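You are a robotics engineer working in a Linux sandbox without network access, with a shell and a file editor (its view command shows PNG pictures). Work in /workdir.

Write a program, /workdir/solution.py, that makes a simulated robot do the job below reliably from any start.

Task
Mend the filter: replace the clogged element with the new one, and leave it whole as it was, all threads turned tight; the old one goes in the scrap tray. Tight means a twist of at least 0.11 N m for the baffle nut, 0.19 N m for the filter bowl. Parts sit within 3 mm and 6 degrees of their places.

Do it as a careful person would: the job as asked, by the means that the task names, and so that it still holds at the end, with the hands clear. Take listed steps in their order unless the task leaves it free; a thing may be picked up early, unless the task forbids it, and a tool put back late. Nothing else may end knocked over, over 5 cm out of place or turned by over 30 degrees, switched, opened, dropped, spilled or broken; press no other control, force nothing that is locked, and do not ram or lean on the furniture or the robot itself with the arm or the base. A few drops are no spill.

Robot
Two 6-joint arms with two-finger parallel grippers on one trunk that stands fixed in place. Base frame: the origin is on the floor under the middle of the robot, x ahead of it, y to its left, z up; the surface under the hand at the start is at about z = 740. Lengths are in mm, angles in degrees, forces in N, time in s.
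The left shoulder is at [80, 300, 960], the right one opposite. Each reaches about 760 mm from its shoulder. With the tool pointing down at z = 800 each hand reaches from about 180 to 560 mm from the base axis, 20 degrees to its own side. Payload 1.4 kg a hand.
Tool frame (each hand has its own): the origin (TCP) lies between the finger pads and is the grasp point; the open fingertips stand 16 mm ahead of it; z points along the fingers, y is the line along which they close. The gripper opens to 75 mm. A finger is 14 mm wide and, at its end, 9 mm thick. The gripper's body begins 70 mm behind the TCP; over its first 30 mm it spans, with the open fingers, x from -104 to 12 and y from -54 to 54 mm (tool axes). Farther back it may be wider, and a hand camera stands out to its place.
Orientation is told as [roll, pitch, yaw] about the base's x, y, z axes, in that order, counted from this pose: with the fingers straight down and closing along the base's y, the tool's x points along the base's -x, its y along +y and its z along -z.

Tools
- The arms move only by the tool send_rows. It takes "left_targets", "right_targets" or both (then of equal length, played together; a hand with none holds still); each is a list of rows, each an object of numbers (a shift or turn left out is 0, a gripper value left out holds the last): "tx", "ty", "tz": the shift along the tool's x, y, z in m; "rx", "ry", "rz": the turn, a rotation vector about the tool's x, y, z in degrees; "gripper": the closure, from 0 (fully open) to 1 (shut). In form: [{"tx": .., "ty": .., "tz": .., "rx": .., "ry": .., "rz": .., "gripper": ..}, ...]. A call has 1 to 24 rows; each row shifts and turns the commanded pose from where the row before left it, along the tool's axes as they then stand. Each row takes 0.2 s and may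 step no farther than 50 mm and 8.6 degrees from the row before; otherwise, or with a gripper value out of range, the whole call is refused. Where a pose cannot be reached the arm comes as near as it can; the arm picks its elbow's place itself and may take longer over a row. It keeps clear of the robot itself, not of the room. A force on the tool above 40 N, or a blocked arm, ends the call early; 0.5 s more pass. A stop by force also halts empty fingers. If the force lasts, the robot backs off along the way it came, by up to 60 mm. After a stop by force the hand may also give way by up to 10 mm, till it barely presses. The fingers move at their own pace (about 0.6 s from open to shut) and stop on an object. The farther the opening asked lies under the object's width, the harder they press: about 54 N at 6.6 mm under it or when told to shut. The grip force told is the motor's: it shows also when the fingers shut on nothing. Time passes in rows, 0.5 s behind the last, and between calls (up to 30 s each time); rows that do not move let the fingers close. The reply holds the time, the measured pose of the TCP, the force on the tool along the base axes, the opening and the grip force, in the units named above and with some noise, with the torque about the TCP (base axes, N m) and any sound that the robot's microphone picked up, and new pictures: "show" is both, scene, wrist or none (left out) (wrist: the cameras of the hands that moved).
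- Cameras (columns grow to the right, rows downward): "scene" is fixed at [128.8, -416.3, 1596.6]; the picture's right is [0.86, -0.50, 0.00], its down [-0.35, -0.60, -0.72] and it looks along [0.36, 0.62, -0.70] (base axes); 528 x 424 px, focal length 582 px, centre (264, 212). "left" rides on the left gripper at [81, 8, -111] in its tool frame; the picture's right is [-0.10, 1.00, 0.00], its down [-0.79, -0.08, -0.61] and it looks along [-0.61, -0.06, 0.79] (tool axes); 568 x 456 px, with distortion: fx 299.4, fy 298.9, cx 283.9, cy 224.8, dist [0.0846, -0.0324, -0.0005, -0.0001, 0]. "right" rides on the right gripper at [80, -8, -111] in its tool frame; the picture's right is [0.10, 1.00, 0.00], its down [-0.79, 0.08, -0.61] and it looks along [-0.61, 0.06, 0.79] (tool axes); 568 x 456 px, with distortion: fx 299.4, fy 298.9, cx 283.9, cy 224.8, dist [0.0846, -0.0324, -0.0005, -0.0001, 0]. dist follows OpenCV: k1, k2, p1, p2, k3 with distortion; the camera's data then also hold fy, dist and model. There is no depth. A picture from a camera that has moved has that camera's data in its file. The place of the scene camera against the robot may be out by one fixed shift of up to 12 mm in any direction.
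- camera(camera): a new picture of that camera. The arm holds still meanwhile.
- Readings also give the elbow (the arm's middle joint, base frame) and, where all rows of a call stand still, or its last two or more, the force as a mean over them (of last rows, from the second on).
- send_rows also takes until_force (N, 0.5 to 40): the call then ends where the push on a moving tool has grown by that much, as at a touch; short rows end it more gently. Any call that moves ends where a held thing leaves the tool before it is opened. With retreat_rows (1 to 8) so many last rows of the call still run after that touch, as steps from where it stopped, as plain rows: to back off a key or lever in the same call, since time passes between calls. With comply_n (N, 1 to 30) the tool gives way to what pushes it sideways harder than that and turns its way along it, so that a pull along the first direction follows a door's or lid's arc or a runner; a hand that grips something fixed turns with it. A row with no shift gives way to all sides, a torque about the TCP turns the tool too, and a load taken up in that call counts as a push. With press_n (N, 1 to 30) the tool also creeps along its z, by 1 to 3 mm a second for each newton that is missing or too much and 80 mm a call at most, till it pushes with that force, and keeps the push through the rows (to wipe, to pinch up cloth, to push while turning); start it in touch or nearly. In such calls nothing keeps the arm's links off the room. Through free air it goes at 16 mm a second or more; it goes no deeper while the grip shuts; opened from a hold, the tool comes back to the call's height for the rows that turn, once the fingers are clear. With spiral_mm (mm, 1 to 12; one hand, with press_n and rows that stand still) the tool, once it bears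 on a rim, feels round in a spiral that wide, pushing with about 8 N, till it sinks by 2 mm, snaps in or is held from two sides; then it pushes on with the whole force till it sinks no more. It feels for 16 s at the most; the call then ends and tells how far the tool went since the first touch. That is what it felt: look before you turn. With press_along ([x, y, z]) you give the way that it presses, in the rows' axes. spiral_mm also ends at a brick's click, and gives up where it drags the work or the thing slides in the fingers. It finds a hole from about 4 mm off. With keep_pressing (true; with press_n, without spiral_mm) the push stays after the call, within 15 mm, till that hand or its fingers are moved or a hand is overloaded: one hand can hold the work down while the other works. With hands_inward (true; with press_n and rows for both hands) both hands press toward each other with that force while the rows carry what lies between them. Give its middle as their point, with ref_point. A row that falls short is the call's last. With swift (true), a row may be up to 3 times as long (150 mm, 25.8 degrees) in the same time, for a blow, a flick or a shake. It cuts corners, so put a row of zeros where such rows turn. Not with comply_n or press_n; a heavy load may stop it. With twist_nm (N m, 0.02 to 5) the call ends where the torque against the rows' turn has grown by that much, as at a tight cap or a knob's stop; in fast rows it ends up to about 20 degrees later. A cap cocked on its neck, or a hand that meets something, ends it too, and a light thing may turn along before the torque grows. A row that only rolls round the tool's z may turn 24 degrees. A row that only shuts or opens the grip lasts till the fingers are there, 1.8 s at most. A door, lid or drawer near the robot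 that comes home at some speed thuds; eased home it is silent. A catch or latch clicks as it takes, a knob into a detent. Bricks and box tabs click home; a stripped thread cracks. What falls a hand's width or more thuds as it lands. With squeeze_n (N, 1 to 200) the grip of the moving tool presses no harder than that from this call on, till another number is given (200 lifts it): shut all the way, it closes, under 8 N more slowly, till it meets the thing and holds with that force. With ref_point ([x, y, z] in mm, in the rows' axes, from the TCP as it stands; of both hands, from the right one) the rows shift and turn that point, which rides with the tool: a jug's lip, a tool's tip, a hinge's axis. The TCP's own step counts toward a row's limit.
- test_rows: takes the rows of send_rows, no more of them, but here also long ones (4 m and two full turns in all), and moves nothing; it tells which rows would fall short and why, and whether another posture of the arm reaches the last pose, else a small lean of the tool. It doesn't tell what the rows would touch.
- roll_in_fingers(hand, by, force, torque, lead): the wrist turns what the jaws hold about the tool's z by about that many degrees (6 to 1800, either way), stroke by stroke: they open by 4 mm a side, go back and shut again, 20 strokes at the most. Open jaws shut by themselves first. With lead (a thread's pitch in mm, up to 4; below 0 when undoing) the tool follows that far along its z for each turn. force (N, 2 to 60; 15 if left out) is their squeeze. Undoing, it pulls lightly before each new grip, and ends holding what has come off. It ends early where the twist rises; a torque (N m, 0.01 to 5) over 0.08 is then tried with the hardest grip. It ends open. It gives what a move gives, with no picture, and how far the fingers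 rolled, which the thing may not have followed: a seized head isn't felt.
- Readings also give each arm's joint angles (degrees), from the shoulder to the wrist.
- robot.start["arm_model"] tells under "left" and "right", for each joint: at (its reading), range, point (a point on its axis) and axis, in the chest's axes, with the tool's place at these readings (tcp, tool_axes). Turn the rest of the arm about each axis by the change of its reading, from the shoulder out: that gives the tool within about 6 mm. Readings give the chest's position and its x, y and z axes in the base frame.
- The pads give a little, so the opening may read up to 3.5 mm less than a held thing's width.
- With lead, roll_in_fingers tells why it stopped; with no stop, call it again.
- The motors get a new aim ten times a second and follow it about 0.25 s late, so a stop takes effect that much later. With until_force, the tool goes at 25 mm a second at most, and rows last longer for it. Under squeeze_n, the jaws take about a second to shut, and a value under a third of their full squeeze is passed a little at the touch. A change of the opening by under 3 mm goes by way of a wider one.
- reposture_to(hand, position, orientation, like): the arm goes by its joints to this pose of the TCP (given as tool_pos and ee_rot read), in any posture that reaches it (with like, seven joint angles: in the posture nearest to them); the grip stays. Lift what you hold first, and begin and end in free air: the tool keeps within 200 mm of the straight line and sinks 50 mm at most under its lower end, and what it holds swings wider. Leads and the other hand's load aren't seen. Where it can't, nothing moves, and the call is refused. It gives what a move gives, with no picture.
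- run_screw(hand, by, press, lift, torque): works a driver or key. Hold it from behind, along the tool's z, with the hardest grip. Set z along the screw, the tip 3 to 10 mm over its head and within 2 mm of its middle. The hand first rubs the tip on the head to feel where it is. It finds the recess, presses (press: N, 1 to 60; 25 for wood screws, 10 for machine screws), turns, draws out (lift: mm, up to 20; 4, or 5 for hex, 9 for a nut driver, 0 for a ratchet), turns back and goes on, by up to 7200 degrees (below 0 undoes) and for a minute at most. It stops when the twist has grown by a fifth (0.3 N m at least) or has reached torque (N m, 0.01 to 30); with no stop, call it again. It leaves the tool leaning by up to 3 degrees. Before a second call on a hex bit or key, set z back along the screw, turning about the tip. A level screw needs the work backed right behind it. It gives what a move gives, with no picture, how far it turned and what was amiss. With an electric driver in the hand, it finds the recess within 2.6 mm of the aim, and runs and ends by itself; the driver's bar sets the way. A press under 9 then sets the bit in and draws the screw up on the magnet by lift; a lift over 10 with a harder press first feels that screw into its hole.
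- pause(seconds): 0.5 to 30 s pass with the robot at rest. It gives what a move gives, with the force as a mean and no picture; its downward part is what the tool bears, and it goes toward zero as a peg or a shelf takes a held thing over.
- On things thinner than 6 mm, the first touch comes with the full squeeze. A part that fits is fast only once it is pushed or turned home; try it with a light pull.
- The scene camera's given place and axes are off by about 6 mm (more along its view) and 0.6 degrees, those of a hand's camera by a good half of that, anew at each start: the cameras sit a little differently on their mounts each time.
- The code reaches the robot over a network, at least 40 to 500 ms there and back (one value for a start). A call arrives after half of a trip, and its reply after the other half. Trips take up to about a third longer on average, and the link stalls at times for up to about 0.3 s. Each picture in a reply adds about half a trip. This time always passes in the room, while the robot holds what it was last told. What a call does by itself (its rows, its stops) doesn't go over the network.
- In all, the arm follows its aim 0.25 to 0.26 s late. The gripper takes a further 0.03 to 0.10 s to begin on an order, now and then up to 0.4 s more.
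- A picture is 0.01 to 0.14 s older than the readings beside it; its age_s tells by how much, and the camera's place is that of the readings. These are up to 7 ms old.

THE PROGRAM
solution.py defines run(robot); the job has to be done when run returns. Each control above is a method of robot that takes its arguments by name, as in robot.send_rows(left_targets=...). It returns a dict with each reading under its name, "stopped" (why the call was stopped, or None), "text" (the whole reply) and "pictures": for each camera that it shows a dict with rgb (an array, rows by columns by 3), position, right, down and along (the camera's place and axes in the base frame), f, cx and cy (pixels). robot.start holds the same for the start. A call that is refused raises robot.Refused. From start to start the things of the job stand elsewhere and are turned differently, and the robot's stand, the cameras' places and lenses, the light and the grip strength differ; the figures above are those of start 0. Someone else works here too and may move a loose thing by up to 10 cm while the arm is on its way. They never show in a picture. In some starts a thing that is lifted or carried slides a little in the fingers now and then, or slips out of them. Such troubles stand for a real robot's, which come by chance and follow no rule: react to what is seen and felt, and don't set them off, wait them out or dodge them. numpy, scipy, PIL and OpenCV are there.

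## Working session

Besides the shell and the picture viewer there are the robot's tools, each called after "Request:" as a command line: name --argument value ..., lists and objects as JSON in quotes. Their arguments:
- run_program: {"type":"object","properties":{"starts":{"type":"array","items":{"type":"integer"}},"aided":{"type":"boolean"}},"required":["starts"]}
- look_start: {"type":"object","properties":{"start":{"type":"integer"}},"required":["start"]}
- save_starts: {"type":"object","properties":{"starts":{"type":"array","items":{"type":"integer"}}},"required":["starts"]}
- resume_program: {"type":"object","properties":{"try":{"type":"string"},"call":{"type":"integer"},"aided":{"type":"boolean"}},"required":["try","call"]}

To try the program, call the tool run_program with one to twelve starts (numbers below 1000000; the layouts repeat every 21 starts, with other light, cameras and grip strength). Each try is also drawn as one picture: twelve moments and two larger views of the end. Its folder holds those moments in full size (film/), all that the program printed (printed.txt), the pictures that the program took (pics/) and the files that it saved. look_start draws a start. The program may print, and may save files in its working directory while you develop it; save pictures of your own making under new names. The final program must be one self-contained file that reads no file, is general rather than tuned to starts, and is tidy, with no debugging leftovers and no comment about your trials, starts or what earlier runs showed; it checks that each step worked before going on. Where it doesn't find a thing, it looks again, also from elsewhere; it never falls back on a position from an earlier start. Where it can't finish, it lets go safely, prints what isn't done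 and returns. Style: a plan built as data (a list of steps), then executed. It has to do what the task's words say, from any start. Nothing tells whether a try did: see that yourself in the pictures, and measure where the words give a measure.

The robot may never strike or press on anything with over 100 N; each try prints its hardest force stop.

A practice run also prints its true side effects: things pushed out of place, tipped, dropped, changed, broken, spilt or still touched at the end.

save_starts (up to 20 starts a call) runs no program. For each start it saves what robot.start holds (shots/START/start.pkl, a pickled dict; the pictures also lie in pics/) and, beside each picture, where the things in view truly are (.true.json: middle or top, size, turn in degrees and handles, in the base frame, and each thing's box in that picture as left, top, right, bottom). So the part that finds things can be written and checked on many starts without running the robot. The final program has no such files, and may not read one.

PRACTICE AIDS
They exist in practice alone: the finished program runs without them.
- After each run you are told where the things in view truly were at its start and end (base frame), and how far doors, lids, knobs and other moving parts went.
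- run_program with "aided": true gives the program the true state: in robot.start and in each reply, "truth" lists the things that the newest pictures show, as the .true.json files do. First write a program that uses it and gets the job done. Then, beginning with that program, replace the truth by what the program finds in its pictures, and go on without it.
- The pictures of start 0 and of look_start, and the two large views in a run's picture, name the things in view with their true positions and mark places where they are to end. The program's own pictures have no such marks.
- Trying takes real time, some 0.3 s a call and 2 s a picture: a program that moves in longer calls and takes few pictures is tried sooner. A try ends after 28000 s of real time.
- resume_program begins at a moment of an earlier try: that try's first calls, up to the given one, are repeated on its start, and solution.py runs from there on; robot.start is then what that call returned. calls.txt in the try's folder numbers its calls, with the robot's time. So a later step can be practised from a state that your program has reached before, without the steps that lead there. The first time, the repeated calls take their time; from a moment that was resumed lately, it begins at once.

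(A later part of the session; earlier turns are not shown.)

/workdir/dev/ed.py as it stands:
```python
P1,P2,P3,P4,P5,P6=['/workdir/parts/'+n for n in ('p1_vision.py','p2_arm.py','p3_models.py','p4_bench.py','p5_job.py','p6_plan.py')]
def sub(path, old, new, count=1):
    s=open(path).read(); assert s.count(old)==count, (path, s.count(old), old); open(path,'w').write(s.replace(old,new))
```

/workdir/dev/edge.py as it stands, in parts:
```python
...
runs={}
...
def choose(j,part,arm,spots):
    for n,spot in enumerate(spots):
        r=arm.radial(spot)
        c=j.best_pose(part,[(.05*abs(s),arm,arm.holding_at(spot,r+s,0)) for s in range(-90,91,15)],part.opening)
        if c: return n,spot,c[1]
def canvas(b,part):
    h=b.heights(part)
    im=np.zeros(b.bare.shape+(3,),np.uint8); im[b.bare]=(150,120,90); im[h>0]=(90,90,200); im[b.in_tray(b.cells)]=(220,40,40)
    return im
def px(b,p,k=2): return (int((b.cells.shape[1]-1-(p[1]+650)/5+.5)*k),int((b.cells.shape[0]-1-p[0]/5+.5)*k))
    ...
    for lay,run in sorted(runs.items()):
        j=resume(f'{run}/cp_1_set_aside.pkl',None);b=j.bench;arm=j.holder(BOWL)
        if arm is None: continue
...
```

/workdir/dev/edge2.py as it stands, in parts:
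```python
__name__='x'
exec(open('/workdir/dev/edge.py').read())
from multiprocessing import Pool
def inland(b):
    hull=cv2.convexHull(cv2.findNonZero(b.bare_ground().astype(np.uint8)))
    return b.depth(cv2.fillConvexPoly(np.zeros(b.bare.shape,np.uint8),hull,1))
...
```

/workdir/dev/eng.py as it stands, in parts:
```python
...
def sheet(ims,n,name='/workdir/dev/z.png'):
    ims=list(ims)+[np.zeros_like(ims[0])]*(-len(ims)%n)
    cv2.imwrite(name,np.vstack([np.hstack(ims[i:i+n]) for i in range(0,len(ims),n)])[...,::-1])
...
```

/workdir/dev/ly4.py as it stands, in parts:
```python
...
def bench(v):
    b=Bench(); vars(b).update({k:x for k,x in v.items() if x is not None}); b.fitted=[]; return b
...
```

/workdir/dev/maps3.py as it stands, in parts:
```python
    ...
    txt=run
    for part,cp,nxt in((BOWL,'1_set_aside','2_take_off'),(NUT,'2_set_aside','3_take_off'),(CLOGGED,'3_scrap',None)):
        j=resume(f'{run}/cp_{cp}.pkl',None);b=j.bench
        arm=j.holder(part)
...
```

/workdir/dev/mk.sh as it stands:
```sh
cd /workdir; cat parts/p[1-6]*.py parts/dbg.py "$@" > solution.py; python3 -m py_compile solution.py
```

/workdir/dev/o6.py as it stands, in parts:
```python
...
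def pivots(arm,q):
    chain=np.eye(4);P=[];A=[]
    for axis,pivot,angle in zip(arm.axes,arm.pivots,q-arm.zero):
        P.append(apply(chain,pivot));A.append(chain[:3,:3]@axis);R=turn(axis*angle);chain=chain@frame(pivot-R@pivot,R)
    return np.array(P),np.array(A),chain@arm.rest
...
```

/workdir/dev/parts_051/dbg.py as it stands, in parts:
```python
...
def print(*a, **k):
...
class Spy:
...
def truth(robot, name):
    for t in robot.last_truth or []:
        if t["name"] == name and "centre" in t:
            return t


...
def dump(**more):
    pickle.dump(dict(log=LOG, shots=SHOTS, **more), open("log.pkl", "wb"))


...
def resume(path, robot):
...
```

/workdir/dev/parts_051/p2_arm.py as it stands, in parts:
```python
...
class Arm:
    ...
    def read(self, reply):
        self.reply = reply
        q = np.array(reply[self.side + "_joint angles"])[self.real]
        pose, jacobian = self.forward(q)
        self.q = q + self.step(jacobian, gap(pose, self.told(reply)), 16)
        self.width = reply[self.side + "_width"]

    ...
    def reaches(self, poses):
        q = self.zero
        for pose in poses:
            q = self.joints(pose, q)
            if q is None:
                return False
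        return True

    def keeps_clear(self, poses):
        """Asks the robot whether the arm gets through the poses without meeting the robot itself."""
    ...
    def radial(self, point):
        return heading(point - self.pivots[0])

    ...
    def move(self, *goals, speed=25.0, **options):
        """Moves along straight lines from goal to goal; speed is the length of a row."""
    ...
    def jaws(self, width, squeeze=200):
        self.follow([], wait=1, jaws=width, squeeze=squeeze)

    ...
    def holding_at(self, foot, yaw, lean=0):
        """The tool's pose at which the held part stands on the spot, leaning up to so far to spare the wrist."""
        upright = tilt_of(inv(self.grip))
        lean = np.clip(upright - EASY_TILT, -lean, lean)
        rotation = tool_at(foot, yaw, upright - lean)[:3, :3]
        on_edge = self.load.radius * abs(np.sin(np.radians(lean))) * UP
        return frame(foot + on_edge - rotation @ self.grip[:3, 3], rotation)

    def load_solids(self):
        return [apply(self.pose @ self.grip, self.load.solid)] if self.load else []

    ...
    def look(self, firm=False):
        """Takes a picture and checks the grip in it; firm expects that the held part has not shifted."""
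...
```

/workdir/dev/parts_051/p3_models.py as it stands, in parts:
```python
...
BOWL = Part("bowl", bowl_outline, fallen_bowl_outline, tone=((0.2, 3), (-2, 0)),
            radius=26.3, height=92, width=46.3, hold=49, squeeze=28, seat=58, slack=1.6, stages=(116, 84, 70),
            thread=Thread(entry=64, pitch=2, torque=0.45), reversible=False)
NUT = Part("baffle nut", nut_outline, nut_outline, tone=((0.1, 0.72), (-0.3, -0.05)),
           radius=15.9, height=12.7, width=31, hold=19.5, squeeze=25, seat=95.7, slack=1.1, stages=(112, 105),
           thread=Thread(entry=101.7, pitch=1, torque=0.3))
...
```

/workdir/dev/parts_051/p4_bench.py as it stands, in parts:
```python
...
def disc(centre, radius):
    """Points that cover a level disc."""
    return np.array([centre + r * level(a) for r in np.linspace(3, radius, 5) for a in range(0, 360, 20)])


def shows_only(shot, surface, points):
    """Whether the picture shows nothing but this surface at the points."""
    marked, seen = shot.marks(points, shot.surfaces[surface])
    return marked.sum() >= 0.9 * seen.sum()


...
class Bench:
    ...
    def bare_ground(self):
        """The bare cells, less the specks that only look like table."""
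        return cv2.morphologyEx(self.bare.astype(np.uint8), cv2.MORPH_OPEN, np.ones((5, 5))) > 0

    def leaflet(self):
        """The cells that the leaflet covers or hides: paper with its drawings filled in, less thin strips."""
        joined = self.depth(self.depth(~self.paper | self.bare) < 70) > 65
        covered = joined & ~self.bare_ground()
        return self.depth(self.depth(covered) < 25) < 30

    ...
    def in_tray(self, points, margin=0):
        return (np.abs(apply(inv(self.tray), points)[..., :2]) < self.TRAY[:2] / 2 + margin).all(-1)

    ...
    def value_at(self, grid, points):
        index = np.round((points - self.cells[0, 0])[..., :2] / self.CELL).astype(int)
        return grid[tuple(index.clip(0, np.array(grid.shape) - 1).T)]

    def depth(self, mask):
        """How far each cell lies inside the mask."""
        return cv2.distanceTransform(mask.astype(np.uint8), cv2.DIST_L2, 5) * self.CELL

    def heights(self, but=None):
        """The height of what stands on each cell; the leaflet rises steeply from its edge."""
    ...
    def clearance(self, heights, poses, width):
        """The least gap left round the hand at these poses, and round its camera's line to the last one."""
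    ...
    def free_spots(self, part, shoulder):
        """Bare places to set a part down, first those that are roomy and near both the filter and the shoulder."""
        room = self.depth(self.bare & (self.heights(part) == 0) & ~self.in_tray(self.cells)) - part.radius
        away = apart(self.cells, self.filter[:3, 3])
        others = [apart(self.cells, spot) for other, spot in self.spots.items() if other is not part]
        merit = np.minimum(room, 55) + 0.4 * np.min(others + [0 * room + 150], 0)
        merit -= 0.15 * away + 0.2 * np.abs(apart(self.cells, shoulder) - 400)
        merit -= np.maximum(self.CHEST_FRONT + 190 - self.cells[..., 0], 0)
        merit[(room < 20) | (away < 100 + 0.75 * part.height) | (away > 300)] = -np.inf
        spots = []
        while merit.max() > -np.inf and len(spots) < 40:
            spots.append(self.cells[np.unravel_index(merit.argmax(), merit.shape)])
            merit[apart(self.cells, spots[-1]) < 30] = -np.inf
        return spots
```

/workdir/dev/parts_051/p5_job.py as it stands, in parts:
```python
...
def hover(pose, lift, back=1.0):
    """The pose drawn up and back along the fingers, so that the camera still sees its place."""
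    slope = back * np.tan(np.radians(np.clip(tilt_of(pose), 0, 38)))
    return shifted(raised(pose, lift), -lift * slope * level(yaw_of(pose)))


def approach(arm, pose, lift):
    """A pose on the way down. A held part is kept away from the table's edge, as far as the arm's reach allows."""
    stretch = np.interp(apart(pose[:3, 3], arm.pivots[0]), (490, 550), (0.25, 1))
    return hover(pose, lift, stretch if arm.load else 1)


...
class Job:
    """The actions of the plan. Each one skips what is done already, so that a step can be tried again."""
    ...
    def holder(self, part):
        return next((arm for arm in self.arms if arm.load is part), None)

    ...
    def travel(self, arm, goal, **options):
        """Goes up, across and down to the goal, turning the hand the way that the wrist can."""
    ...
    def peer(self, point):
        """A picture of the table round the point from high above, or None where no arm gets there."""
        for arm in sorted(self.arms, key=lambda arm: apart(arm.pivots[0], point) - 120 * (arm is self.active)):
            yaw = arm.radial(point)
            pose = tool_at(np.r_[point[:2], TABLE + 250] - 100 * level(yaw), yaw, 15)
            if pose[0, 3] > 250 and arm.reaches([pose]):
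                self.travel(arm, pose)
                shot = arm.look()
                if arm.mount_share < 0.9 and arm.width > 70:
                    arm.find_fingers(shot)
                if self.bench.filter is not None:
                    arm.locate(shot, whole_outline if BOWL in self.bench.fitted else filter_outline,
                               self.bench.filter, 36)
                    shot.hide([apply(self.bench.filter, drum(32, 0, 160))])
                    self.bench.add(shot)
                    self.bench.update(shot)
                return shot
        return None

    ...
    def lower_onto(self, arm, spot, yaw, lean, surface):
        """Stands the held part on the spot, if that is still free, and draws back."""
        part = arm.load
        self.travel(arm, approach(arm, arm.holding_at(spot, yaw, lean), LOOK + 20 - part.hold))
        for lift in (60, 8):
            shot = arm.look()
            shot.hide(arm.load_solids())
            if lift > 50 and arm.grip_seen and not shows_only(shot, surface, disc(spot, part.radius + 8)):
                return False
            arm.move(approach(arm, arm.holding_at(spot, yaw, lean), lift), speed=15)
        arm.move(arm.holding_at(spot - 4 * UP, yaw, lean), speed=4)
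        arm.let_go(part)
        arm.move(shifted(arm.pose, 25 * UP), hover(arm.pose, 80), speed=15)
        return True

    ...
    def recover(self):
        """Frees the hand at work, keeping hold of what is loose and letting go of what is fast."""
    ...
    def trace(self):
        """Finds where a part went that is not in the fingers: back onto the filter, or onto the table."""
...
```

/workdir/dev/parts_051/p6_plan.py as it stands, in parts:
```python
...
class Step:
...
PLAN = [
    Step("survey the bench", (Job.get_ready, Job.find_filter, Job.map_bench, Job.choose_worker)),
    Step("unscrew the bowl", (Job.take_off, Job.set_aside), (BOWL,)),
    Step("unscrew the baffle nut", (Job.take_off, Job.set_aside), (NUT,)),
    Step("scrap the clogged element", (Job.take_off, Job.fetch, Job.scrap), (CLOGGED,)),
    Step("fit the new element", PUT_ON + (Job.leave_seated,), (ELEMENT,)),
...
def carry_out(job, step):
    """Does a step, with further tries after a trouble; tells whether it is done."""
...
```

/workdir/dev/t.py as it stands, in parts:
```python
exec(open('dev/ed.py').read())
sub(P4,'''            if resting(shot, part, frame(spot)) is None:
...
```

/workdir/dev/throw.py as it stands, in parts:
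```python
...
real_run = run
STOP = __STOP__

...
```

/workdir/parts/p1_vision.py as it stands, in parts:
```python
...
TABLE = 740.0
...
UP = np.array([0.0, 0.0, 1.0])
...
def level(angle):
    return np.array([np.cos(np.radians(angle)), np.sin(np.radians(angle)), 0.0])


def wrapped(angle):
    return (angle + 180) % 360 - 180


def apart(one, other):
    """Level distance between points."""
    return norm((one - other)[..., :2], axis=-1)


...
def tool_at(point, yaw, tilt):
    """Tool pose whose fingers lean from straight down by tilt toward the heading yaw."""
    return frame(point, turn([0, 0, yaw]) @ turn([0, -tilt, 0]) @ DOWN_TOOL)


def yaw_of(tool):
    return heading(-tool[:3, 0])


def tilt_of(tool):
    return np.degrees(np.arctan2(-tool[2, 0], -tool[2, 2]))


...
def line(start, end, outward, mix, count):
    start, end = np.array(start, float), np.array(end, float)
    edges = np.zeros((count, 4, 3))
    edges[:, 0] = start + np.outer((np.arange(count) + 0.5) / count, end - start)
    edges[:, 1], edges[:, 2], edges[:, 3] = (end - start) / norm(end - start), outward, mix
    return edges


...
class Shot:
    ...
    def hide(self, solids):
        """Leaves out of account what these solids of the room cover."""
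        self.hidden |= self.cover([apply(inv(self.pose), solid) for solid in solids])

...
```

View /workdir/dev/z.png

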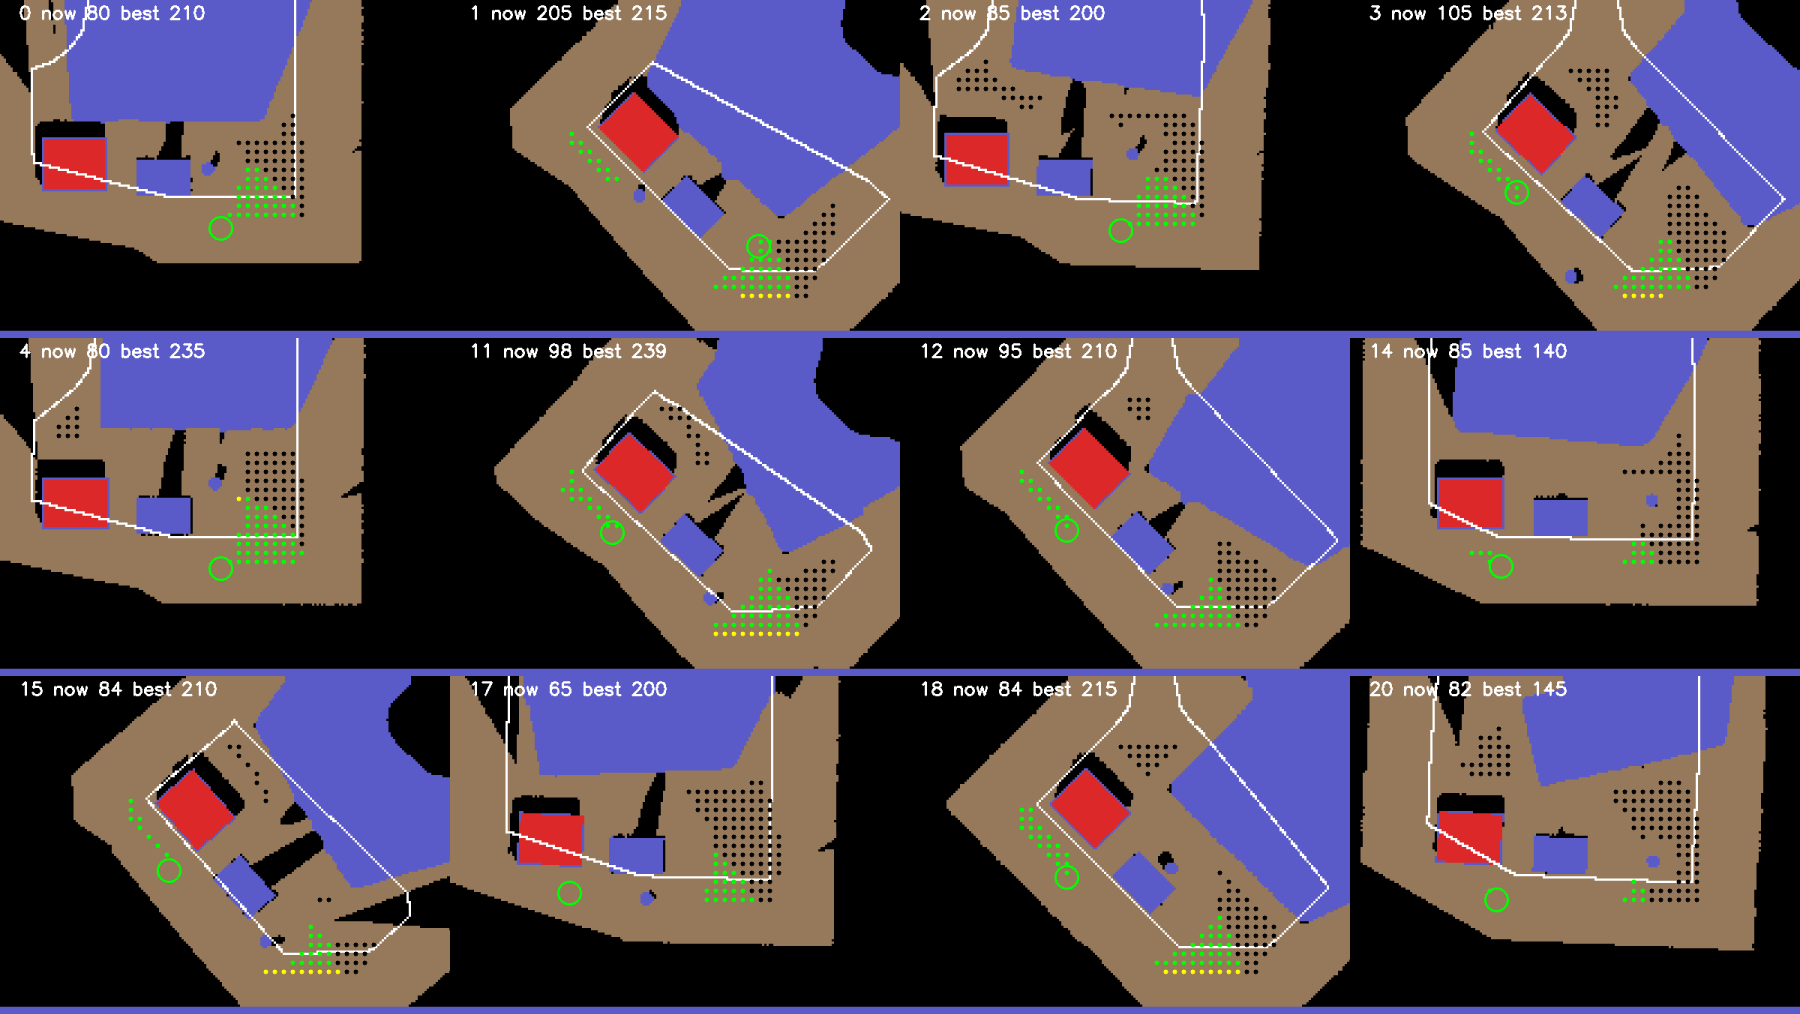

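```bash
cd /workdir; python3 - <<'E'
exec(open('dev/ed.py').read())
sub(P4,'''    def leaflet(self):''','''    def inland(self):
        """How far each cell lies from the edge of the table, as much of it as has been seen."""
        rim = cv2.convexHull(cv2.findNonZero(self.bare_ground().astype(np.uint8)))
        return self.depth(cv2.fillConvexPoly(np.zeros(self.bare.shape, np.uint8), rim, 1))

    def leaflet(self):''')
sub(P4,'''        """Bare places to set a part down, first those that are roomy and near both the filter and the shoulder."""
        room = self.depth(self.bare & (self.heights(part) == 0) & ~self.in_tray(self.cells)) - part.radius
        away = apart(self.cells, self.filter[:3, 3])
        others = [apart(self.cells, spot) for other, spot in self.spots.items() if other is not part]
        merit = np.minimum(room, 55) + 0.4 * np.min(others + [0 * room + 150], 0)
        merit -= 0.15 * away + 0.2 * np.abs(apart(self.cells, shoulder) - 400)
''','''        """Bare places to set a part down, first those that are roomy and near both the filter and the shoulder.

        The taller the part, the farther it rolls if it falls, so the more it is kept from the table's edge.
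        """
        room = self.depth(self.bare & (self.heights(part) == 0) & ~self.in_tray(self.cells)) - part.radius
        away, stretch = apart(self.cells, self.filter[:3, 3]), apart(self.cells, shoulder)
        others = [apart(self.cells, spot) for other, spot in self.spots.items() if other is not part]
        nearest = np.min(others + [0 * room + 150], 0)
        merit = np.minimum(room, 55) + 0.4 * nearest + part.height / 110 * np.minimum(self.inland(), 190)
        merit -= 0.15 * away + 0.2 * np.abs(stretch - 400)
        merit -= 2 * np.maximum(105 - nearest, 0) + 2 * np.maximum(stretch - 560, 0)
''')
sub(P5,'''        for lift in (60, 8):
            shot = arm.look()
            shot.hide(arm.load_solids())
            if lift > 50 and arm.grip_seen and not shows_only(shot, surface, disc(spot, part.radius + 8)):
                return False
            arm.move(approach(arm, arm.holding_at(spot, yaw, lean), lift), speed=15)
        arm.move(arm.holding_at(spot - 4 * UP, yaw, lean), speed=4)
''','''        shot = arm.look()
        shot.hide(arm.load_solids())
        if arm.grip_seen and not shows_only(shot, surface, disc(spot, part.radius + 8)):
            return False
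        arm.move(approach(arm, arm.holding_at(spot, yaw, lean), 60), speed=15)
        arm.look()
        arm.move(arm.holding_at(spot + 22 * UP, yaw, lean), speed=15)
        arm.move(arm.holding_at(spot - 4 * UP, yaw, lean), speed=4)
''')
E
cat > dev/edge3.py <<'E'
__name__='x'
exec(open('/workdir/dev/edge.py').read())
ims=[]
for lay,run in sorted(runs.items()):
    j=resume(f'{run}/cp_1_set_aside.pkl',None);b=j.bench;arm=j.holder(BOWL)
    if arm is None: continue
    I=b.inland(); txt=f'{lay:2d} {arm.side}'
    im=cv2.resize(canvas(b,BOWL)[::-1,::-1],None,fx=2,fy=2,interpolation=0)
    for part,cp in((BOWL,None),(NUT,'2_set_aside')):
        if cp:
            j=resume(f'{run}/cp_{cp}.pkl',None);j.bench.spots[BOWL]=spot;b=j.bench;arm=j.holder(NUT)
            if arm is None: continue
        n,spot,pose=choose(j,part,arm,b.free_spots(part,arm.pivots[0]))
        high=approach(arm,pose,145)[:3,3]
        txt+=f' | {part.name[-3:]} n{n} {spot[:2]} in {b.value_at(I,spot):.0f} high {b.value_at(I,high):.0f} sh {apart(spot,arm.pivots[0]):.0f} sw {wrapped(yaw_of(pose)-arm.radial(spot)):.0f} oth {min(apart(spot,s) for s in b.spots.values()):.0f}'
        cv2.circle(im,px(b,spot),int(part.radius*.4),(0,255,0),2); cv2.line(im,px(b,spot),px(b,high),(0,255,0),1)
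    _print(txt)
    cv2.putText(im,f'{lay}',(80,15),0,.5,(255,255,255),1)
    ims.append(im[:300,70:470])
sheet(ims,4)
E
time python3 dev/edge3.py
```

```text
{12: '046_start159', 17: '050_start164', 18: '041_start123', 20: '050_start167', 8: '048_start8', 13: '048_start13', 4: '046_start151', 11: '046_start158', 3: '050_start171', 5: '048_start5', 6: '048_start6', 7: '048_start7', 9: '048_start9', 10: '048_start10', 14: '046_start161', 0: '050_start168', 1: '050_start169', 2: '048_start2', 15: '050_start162'}
 0 left | owl n0 [475. -75.] in 165 high 105 sh 559 sw 0 oth 104 | nut n0 [395.  95.] in 85 high 65 sh 393 sw 0 oth 149
 1 left | owl n0 [ 330. -190.] in 185 high 126 sh 559 sw 0 oth 283 | nut n0 [355.  15.] in 81 high 56 sh 410 sw 0 oth 116
 2 left | owl n0 [450. -45.] in 150 high 115 sh 521 sw 0 oth 106
 3 left | owl n0 [ 330. -190.] in 185 high 126 sh 559 sw 0 oth 186 | nut n0 [445.  80.] in 105 high 77 sh 443 sw 0 oth 186
 4 left | owl n0 [490. -60.] in 185 high 115 sh 561 sw 0 oth 105 | nut n0 [390.  70.] in 85 high 65 sh 402 sw 0 oth 164
11 left | owl n0 [465. 115.] in 102 high 77 sh 445 sw 0 oth 258 | nut n0 [360.  25.] in 85 high 60 sh 407 sw 0 oth 130
12 left | owl n0 [470. 110.] in 95 high 74 sh 452 sw 0 oth 259 | nut n0 [360.  25.] in 77 high 53 sh 407 sw 0 oth 139
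14 left | owl n0 [405. 155.] in 100 high 80 sh 374 sw 0 oth 369 | nut n0 [385.   5.] in 80 high 60 sh 439 sw 0 oth 151
15 left | owl n0 [465. 105.] in 84 high 63 sh 449 sw 0 oth 265 | nut n0 [355.  20.] in 74 high 49 sh 407 sw 0 oth 137
17 left | owl n0 [ 450. -100.] in 150 high 95 sh 559 sw 0 oth 152 | nut n0 [410. 170.] in 75 high 48 sh 373 sw 0 oth 126
18 left | owl n0 [ 330. -195.] in 185 high 133 sh 564 sw 0 oth 157 | nut n0 [355.  15.] in 84 high 60 sh 410 sw 0 oth 180
20 left | owl n0 [405. 155.] in 87 high 65 sh 374 sw 0 oth 358 | nut n0 [385.   5.] in 85 high 70 sh 439 sw 0 oth 151
real	0m10.739s
user	0m10.304s
sys	0m0.417s
```

View /workdir/dev/z.png

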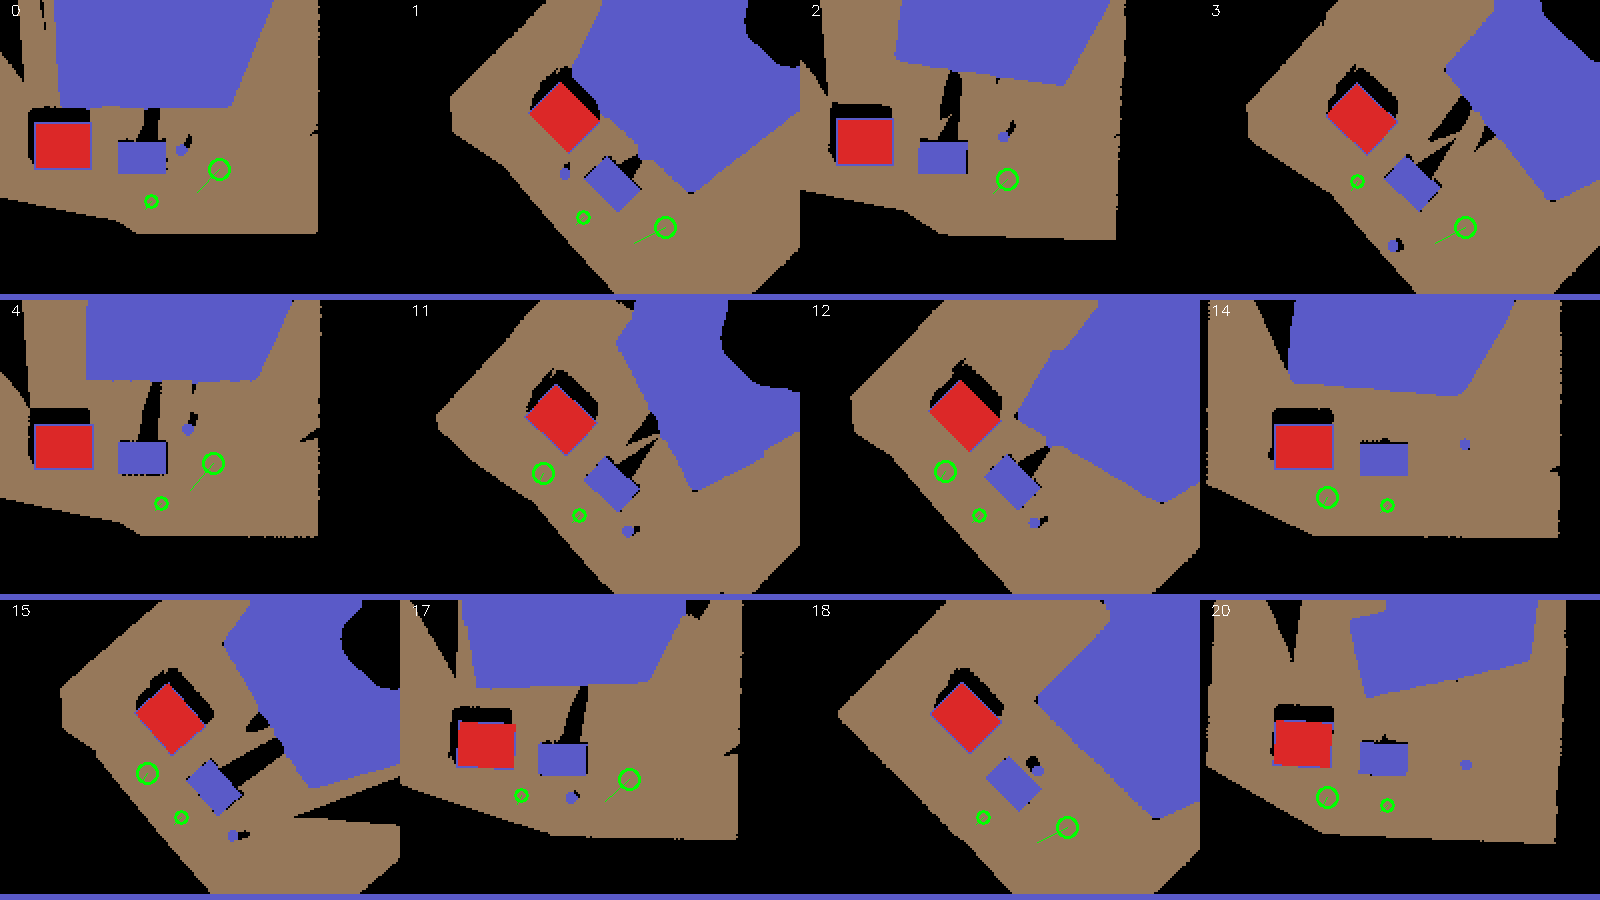

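```bash
cd /workdir; cat > dev/edge4.py <<'E'
__name__='x'
exec(open('/workdir/dev/edge.py').read())
for lay in (0,3,12):
    j=resume(f'{runs[lay]}/cp_1_set_aside.pkl',None);arm=j.holder(BOWL)
    for yaw in (-60,-20):
      for tilt in (12,20,30,38,46):
        out=[]
        for z in (20,49,110,150,180,200):
            lo,hi=400,760
            while hi-lo>3:
                d=(lo+hi)/2
                if arm.reaches([tool_at(arm.pivots[0]*[1,1,0]+d*level(yaw)+(TABLE+z)*UP,yaw,tilt)]): lo=d
                else: hi=d
            out.append(round(lo))
        _print(lay,yaw,tilt,out)
E
time python3 dev/edge4.py
```

```text
{12: '046_start159', 17: '050_start164', 18: '041_start123', 20: '050_start167', 8: '048_start8', 13: '048_start13', 4: '046_start151', 11: '046_start158', 3: '050_start171', 5: '048_start5', 6: '048_start6', 7: '048_start7', 9: '048_start9', 10: '048_start10', 14: '046_start161', 0: '050_start168', 1: '050_start169', 2: '048_start2', 15: '050_start162'}
0 -60 12 [543, 538, 527, 512, 501, 490]
0 -60 20 [577, 574, 560, 549, 538, 529]
0 -60 30 [619, 617, 605, 594, 583, 574]
0 -60 38 [650, 648, 639, 631, 619, 611]
0 -60 46 [678, 678, 673, 664, 656, 648]
0 -20 12 [541, 538, 524, 512, 501, 490]
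0 -20 20 [574, 572, 560, 546, 535, 527]
0 -20 30 [617, 614, 602, 591, 580, 572]
0 -20 38 [648, 648, 639, 628, 617, 611]
0 -20 46 [678, 678, 670, 662, 653, 648]
3 -60 12 [546, 543, 529, 518, 507, 496]
3 -60 20 [580, 577, 566, 552, 541, 532]
3 -60 30 [622, 619, 608, 597, 586, 577]
3 -60 38 [653, 653, 642, 633, 622, 617]
3 -60 46 [684, 681, 676, 667, 659, 650]
3 -20 12 [538, 532, 521, 510, 496, 487]
3 -20 20 [572, 569, 555, 543, 532, 524]
3 -20 30 [614, 611, 600, 588, 577, 569]
3 -20 38 [645, 642, 633, 625, 614, 605]
3 -20 46 [673, 673, 667, 659, 650, 642]
12 -60 12 [538, 535, 524, 510, 498, 484]
12 -60 20 [572, 569, 558, 543, 532, 524]
12 -60 30 [614, 611, 602, 588, 580, 569]
12 -60 38 [648, 645, 636, 625, 617, 608]
12 -60 46 [676, 676, 667, 659, 650, 645]
12 -20 12 [535, 532, 518, 507, 493, 482]
12 -20 20 [569, 566, 555, 541, 529, 521]
12 -20 30 [611, 608, 597, 586, 574, 566]
12 -20 38 [645, 642, 633, 622, 611, 602]
12 -20 46 [673, 673, 664, 656, 648, 639]
real	0m18.660s
user	0m18.560s
sys	0m0.103s
```

```bash
cd /workdir; python3 - <<'E'
exec(open('dev/ed.py').read())
sub(P5,'''    stretch = np.interp(apart(pose[:3, 3], arm.pivots[0]), (490, 550), (0.25, 1))
    return hover(pose, lift, stretch if arm.load else 1)''','''    spare = 435 + 4.4 * tilt_of(pose) - apart(pose[:3, 3], arm.pivots[0])  # reach left straight above the pose
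    return hover(pose, lift, np.interp(spare, (-30, 30), (1, 0.25)) if arm.load else 1)''')
sub(P4,'np.maximum(stretch - 560, 0)','np.maximum(stretch - 575, 0)')
sub(P4,'part.height / 110 * np.minimum(self.inland(), 190)','part.height / 90 * np.minimum(self.inland(), 190)')
E
time python3 dev/edge3.py
```

```text
{12: '046_start159', 17: '050_start164', 18: '041_start123', 20: '050_start167', 8: '048_start8', 13: '048_start13', 4: '046_start151', 11: '046_start158', 3: '050_start171', 5: '048_start5', 6: '048_start6', 7: '048_start7', 9: '048_start9', 10: '048_start10', 14: '046_start161', 0: '050_start168', 1: '050_start169', 2: '048_start2', 15: '050_start162'}
 0 left | owl n0 [485. -85.] in 175 high 125 sh 573 sw 0 oth 109 | nut n0 [395.  95.] in 85 high 65 sh 393 sw 0 oth 149
 1 left | owl n0 [ 345. -200.] in 200 high 165 sh 576 sw 0 oth 285 | nut n0 [355.  15.] in 81 high 56 sh 410 sw 0 oth 116
 2 left | owl n0 [ 470. -100.] in 170 high 125 sh 573 sw 0 oth 107
 3 left | owl n0 [ 345. -200.] in 200 high 164 sh 575 sw 0 oth 200 | nut n0 [445.  80.] in 105 high 77 sh 443 sw 0 oth 186
 4 left | owl n0 [495. -70.] in 190 high 145 sh 571 sw 0 oth 108 | nut n0 [390.  70.] in 85 high 65 sh 402 sw 0 oth 175
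11 left | owl n0 [ 345. -200.] in 205 high 168 sh 575 sw 0 oth 106 | nut n0 [380.  40.] in 91 high 67 sh 412 sw 0 oth 151
12 left | owl n0 [ 340. -220.] in 190 high 155 sh 591 sw 0 oth 106 | nut n0 [375.  35.] in 81 high 56 sh 412 sw 0 oth 153
14 left | owl n0 [410. 160.] in 105 high 84 sh 377 sw 0 oth 372 | nut n0 [385.  10.] in 80 high 60 sh 436 sw 0 oth 152
15 left | owl n0 [ 340. -210.] in 210 high 169 sh 582 sw 0 oth 105 | nut n0 [380.  40.] in 74 high 50 sh 412 sw 0 oth 166
17 left | owl n0 [ 470. -105.] in 170 high 125 sh 576 sw 0 oth 164 | nut n0 [410. 170.] in 75 high 48 sh 373 sw 0 oth 126
18 left | owl n0 [ 335. -200.] in 190 high 160 sh 571 sw 0 oth 155 | nut n0 [355.  15.] in 84 high 60 sh 410 sw 0 oth 180
20 left | owl n0 [405. 155.] in 87 high 65 sh 374 sw 0 oth 358 | nut n0 [385.   5.] in 85 high 70 sh 439 sw 0 oth 151
real	0m10.493s
user	0m10.072s
sys	0m0.568s
```

View /workdir/dev/z.png

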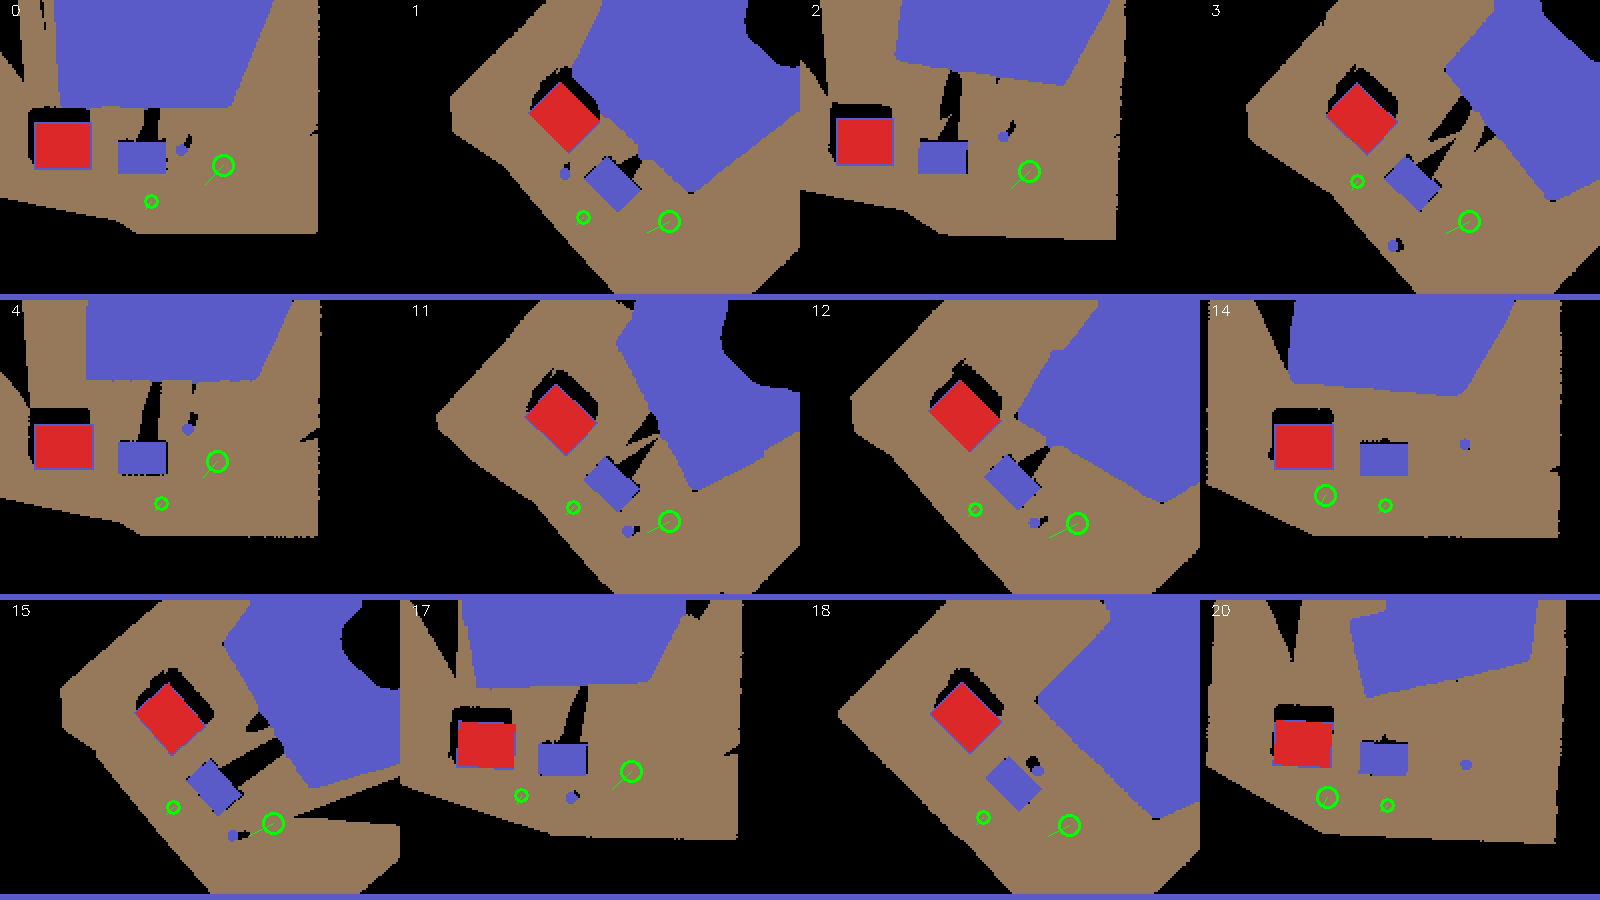

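```bash
cd /workdir; python3 - <<'E'
exec(open('dev/ed.py').read())
sub(P4,'np.maximum(105 - nearest, 0)','np.maximum(110 - nearest, 0)')
E
cat > dev/stand.py <<'E'

import time
RNG = np.random.default_rng()
real_run = run
STOP = __STOP__


def where(robot, arm):
    robot.camera(camera=arm.side)
    t = truth(robot, "filter bowl")
    return t and (t["centre"], t["tilt"])


def run(robot):
    global TRIES
    TRIES = 5
    robot = Spy(robot)
    job = Job(robot)
    try:
        if not (carry_out(job, PLAN[0]) and carry_out(job, PLAN[1])):
            return
        print("The bowl is set aside at", job.bench.spots[BOWL], where(robot, job.active))
        for k in range(20):
            if time.time() > STOP or not carry_out(job, Step("fetch", (Job.fetch,), (BOWL,))):
                return
            arm = job.holder(BOWL)
            if arm is None or time.time() > STOP - 100:
                return
            print("The bowl is in the hand", arm.side, round(tilt_of(inv(arm.grip))))
            spots = job.bench.free_spots(BOWL, arm.pivots[0])[:4]
            for _ in range(60):
                spot = spots[RNG.integers(len(spots))]
                tilt, z = ((-22, 94), (72, 110))[RNG.integers(2)]
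                pose = tool_at(spot + z * UP, arm.radial(spot) + RNG.uniform(-70, 70), tilt)
                if (arm.reaches([hover(pose, 60), pose]) and job.bench.clearance(job.bench.heights(BOWL), [hover(pose, 60), pose], 60) > 10
                        and arm.keeps_clear([hover(pose, 60), pose])):
                    break
            else:
                return
            try:
                job.travel(arm, pose)
                arm.load = None
                arm.jaws(75)
            except Trouble as trouble:
                print("The laying failed", trouble)
                job.recover(); job.trace()
                continue
            t = where(robot, arm)
            print(f"The bowl is let go at {spot[:2]} tilt {tilt} ->", t)
            if t and t[0][2] < 700:
                return
            job.bench.spots[BOWL] = spot
    finally:
        dump()
E
sed "s/__STOP__/$(( $(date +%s) + 1200 ))/" dev/stand.py > dev/e16.py; sh dev/mk.sh dev/e16.py
```

```text
(no output)
```

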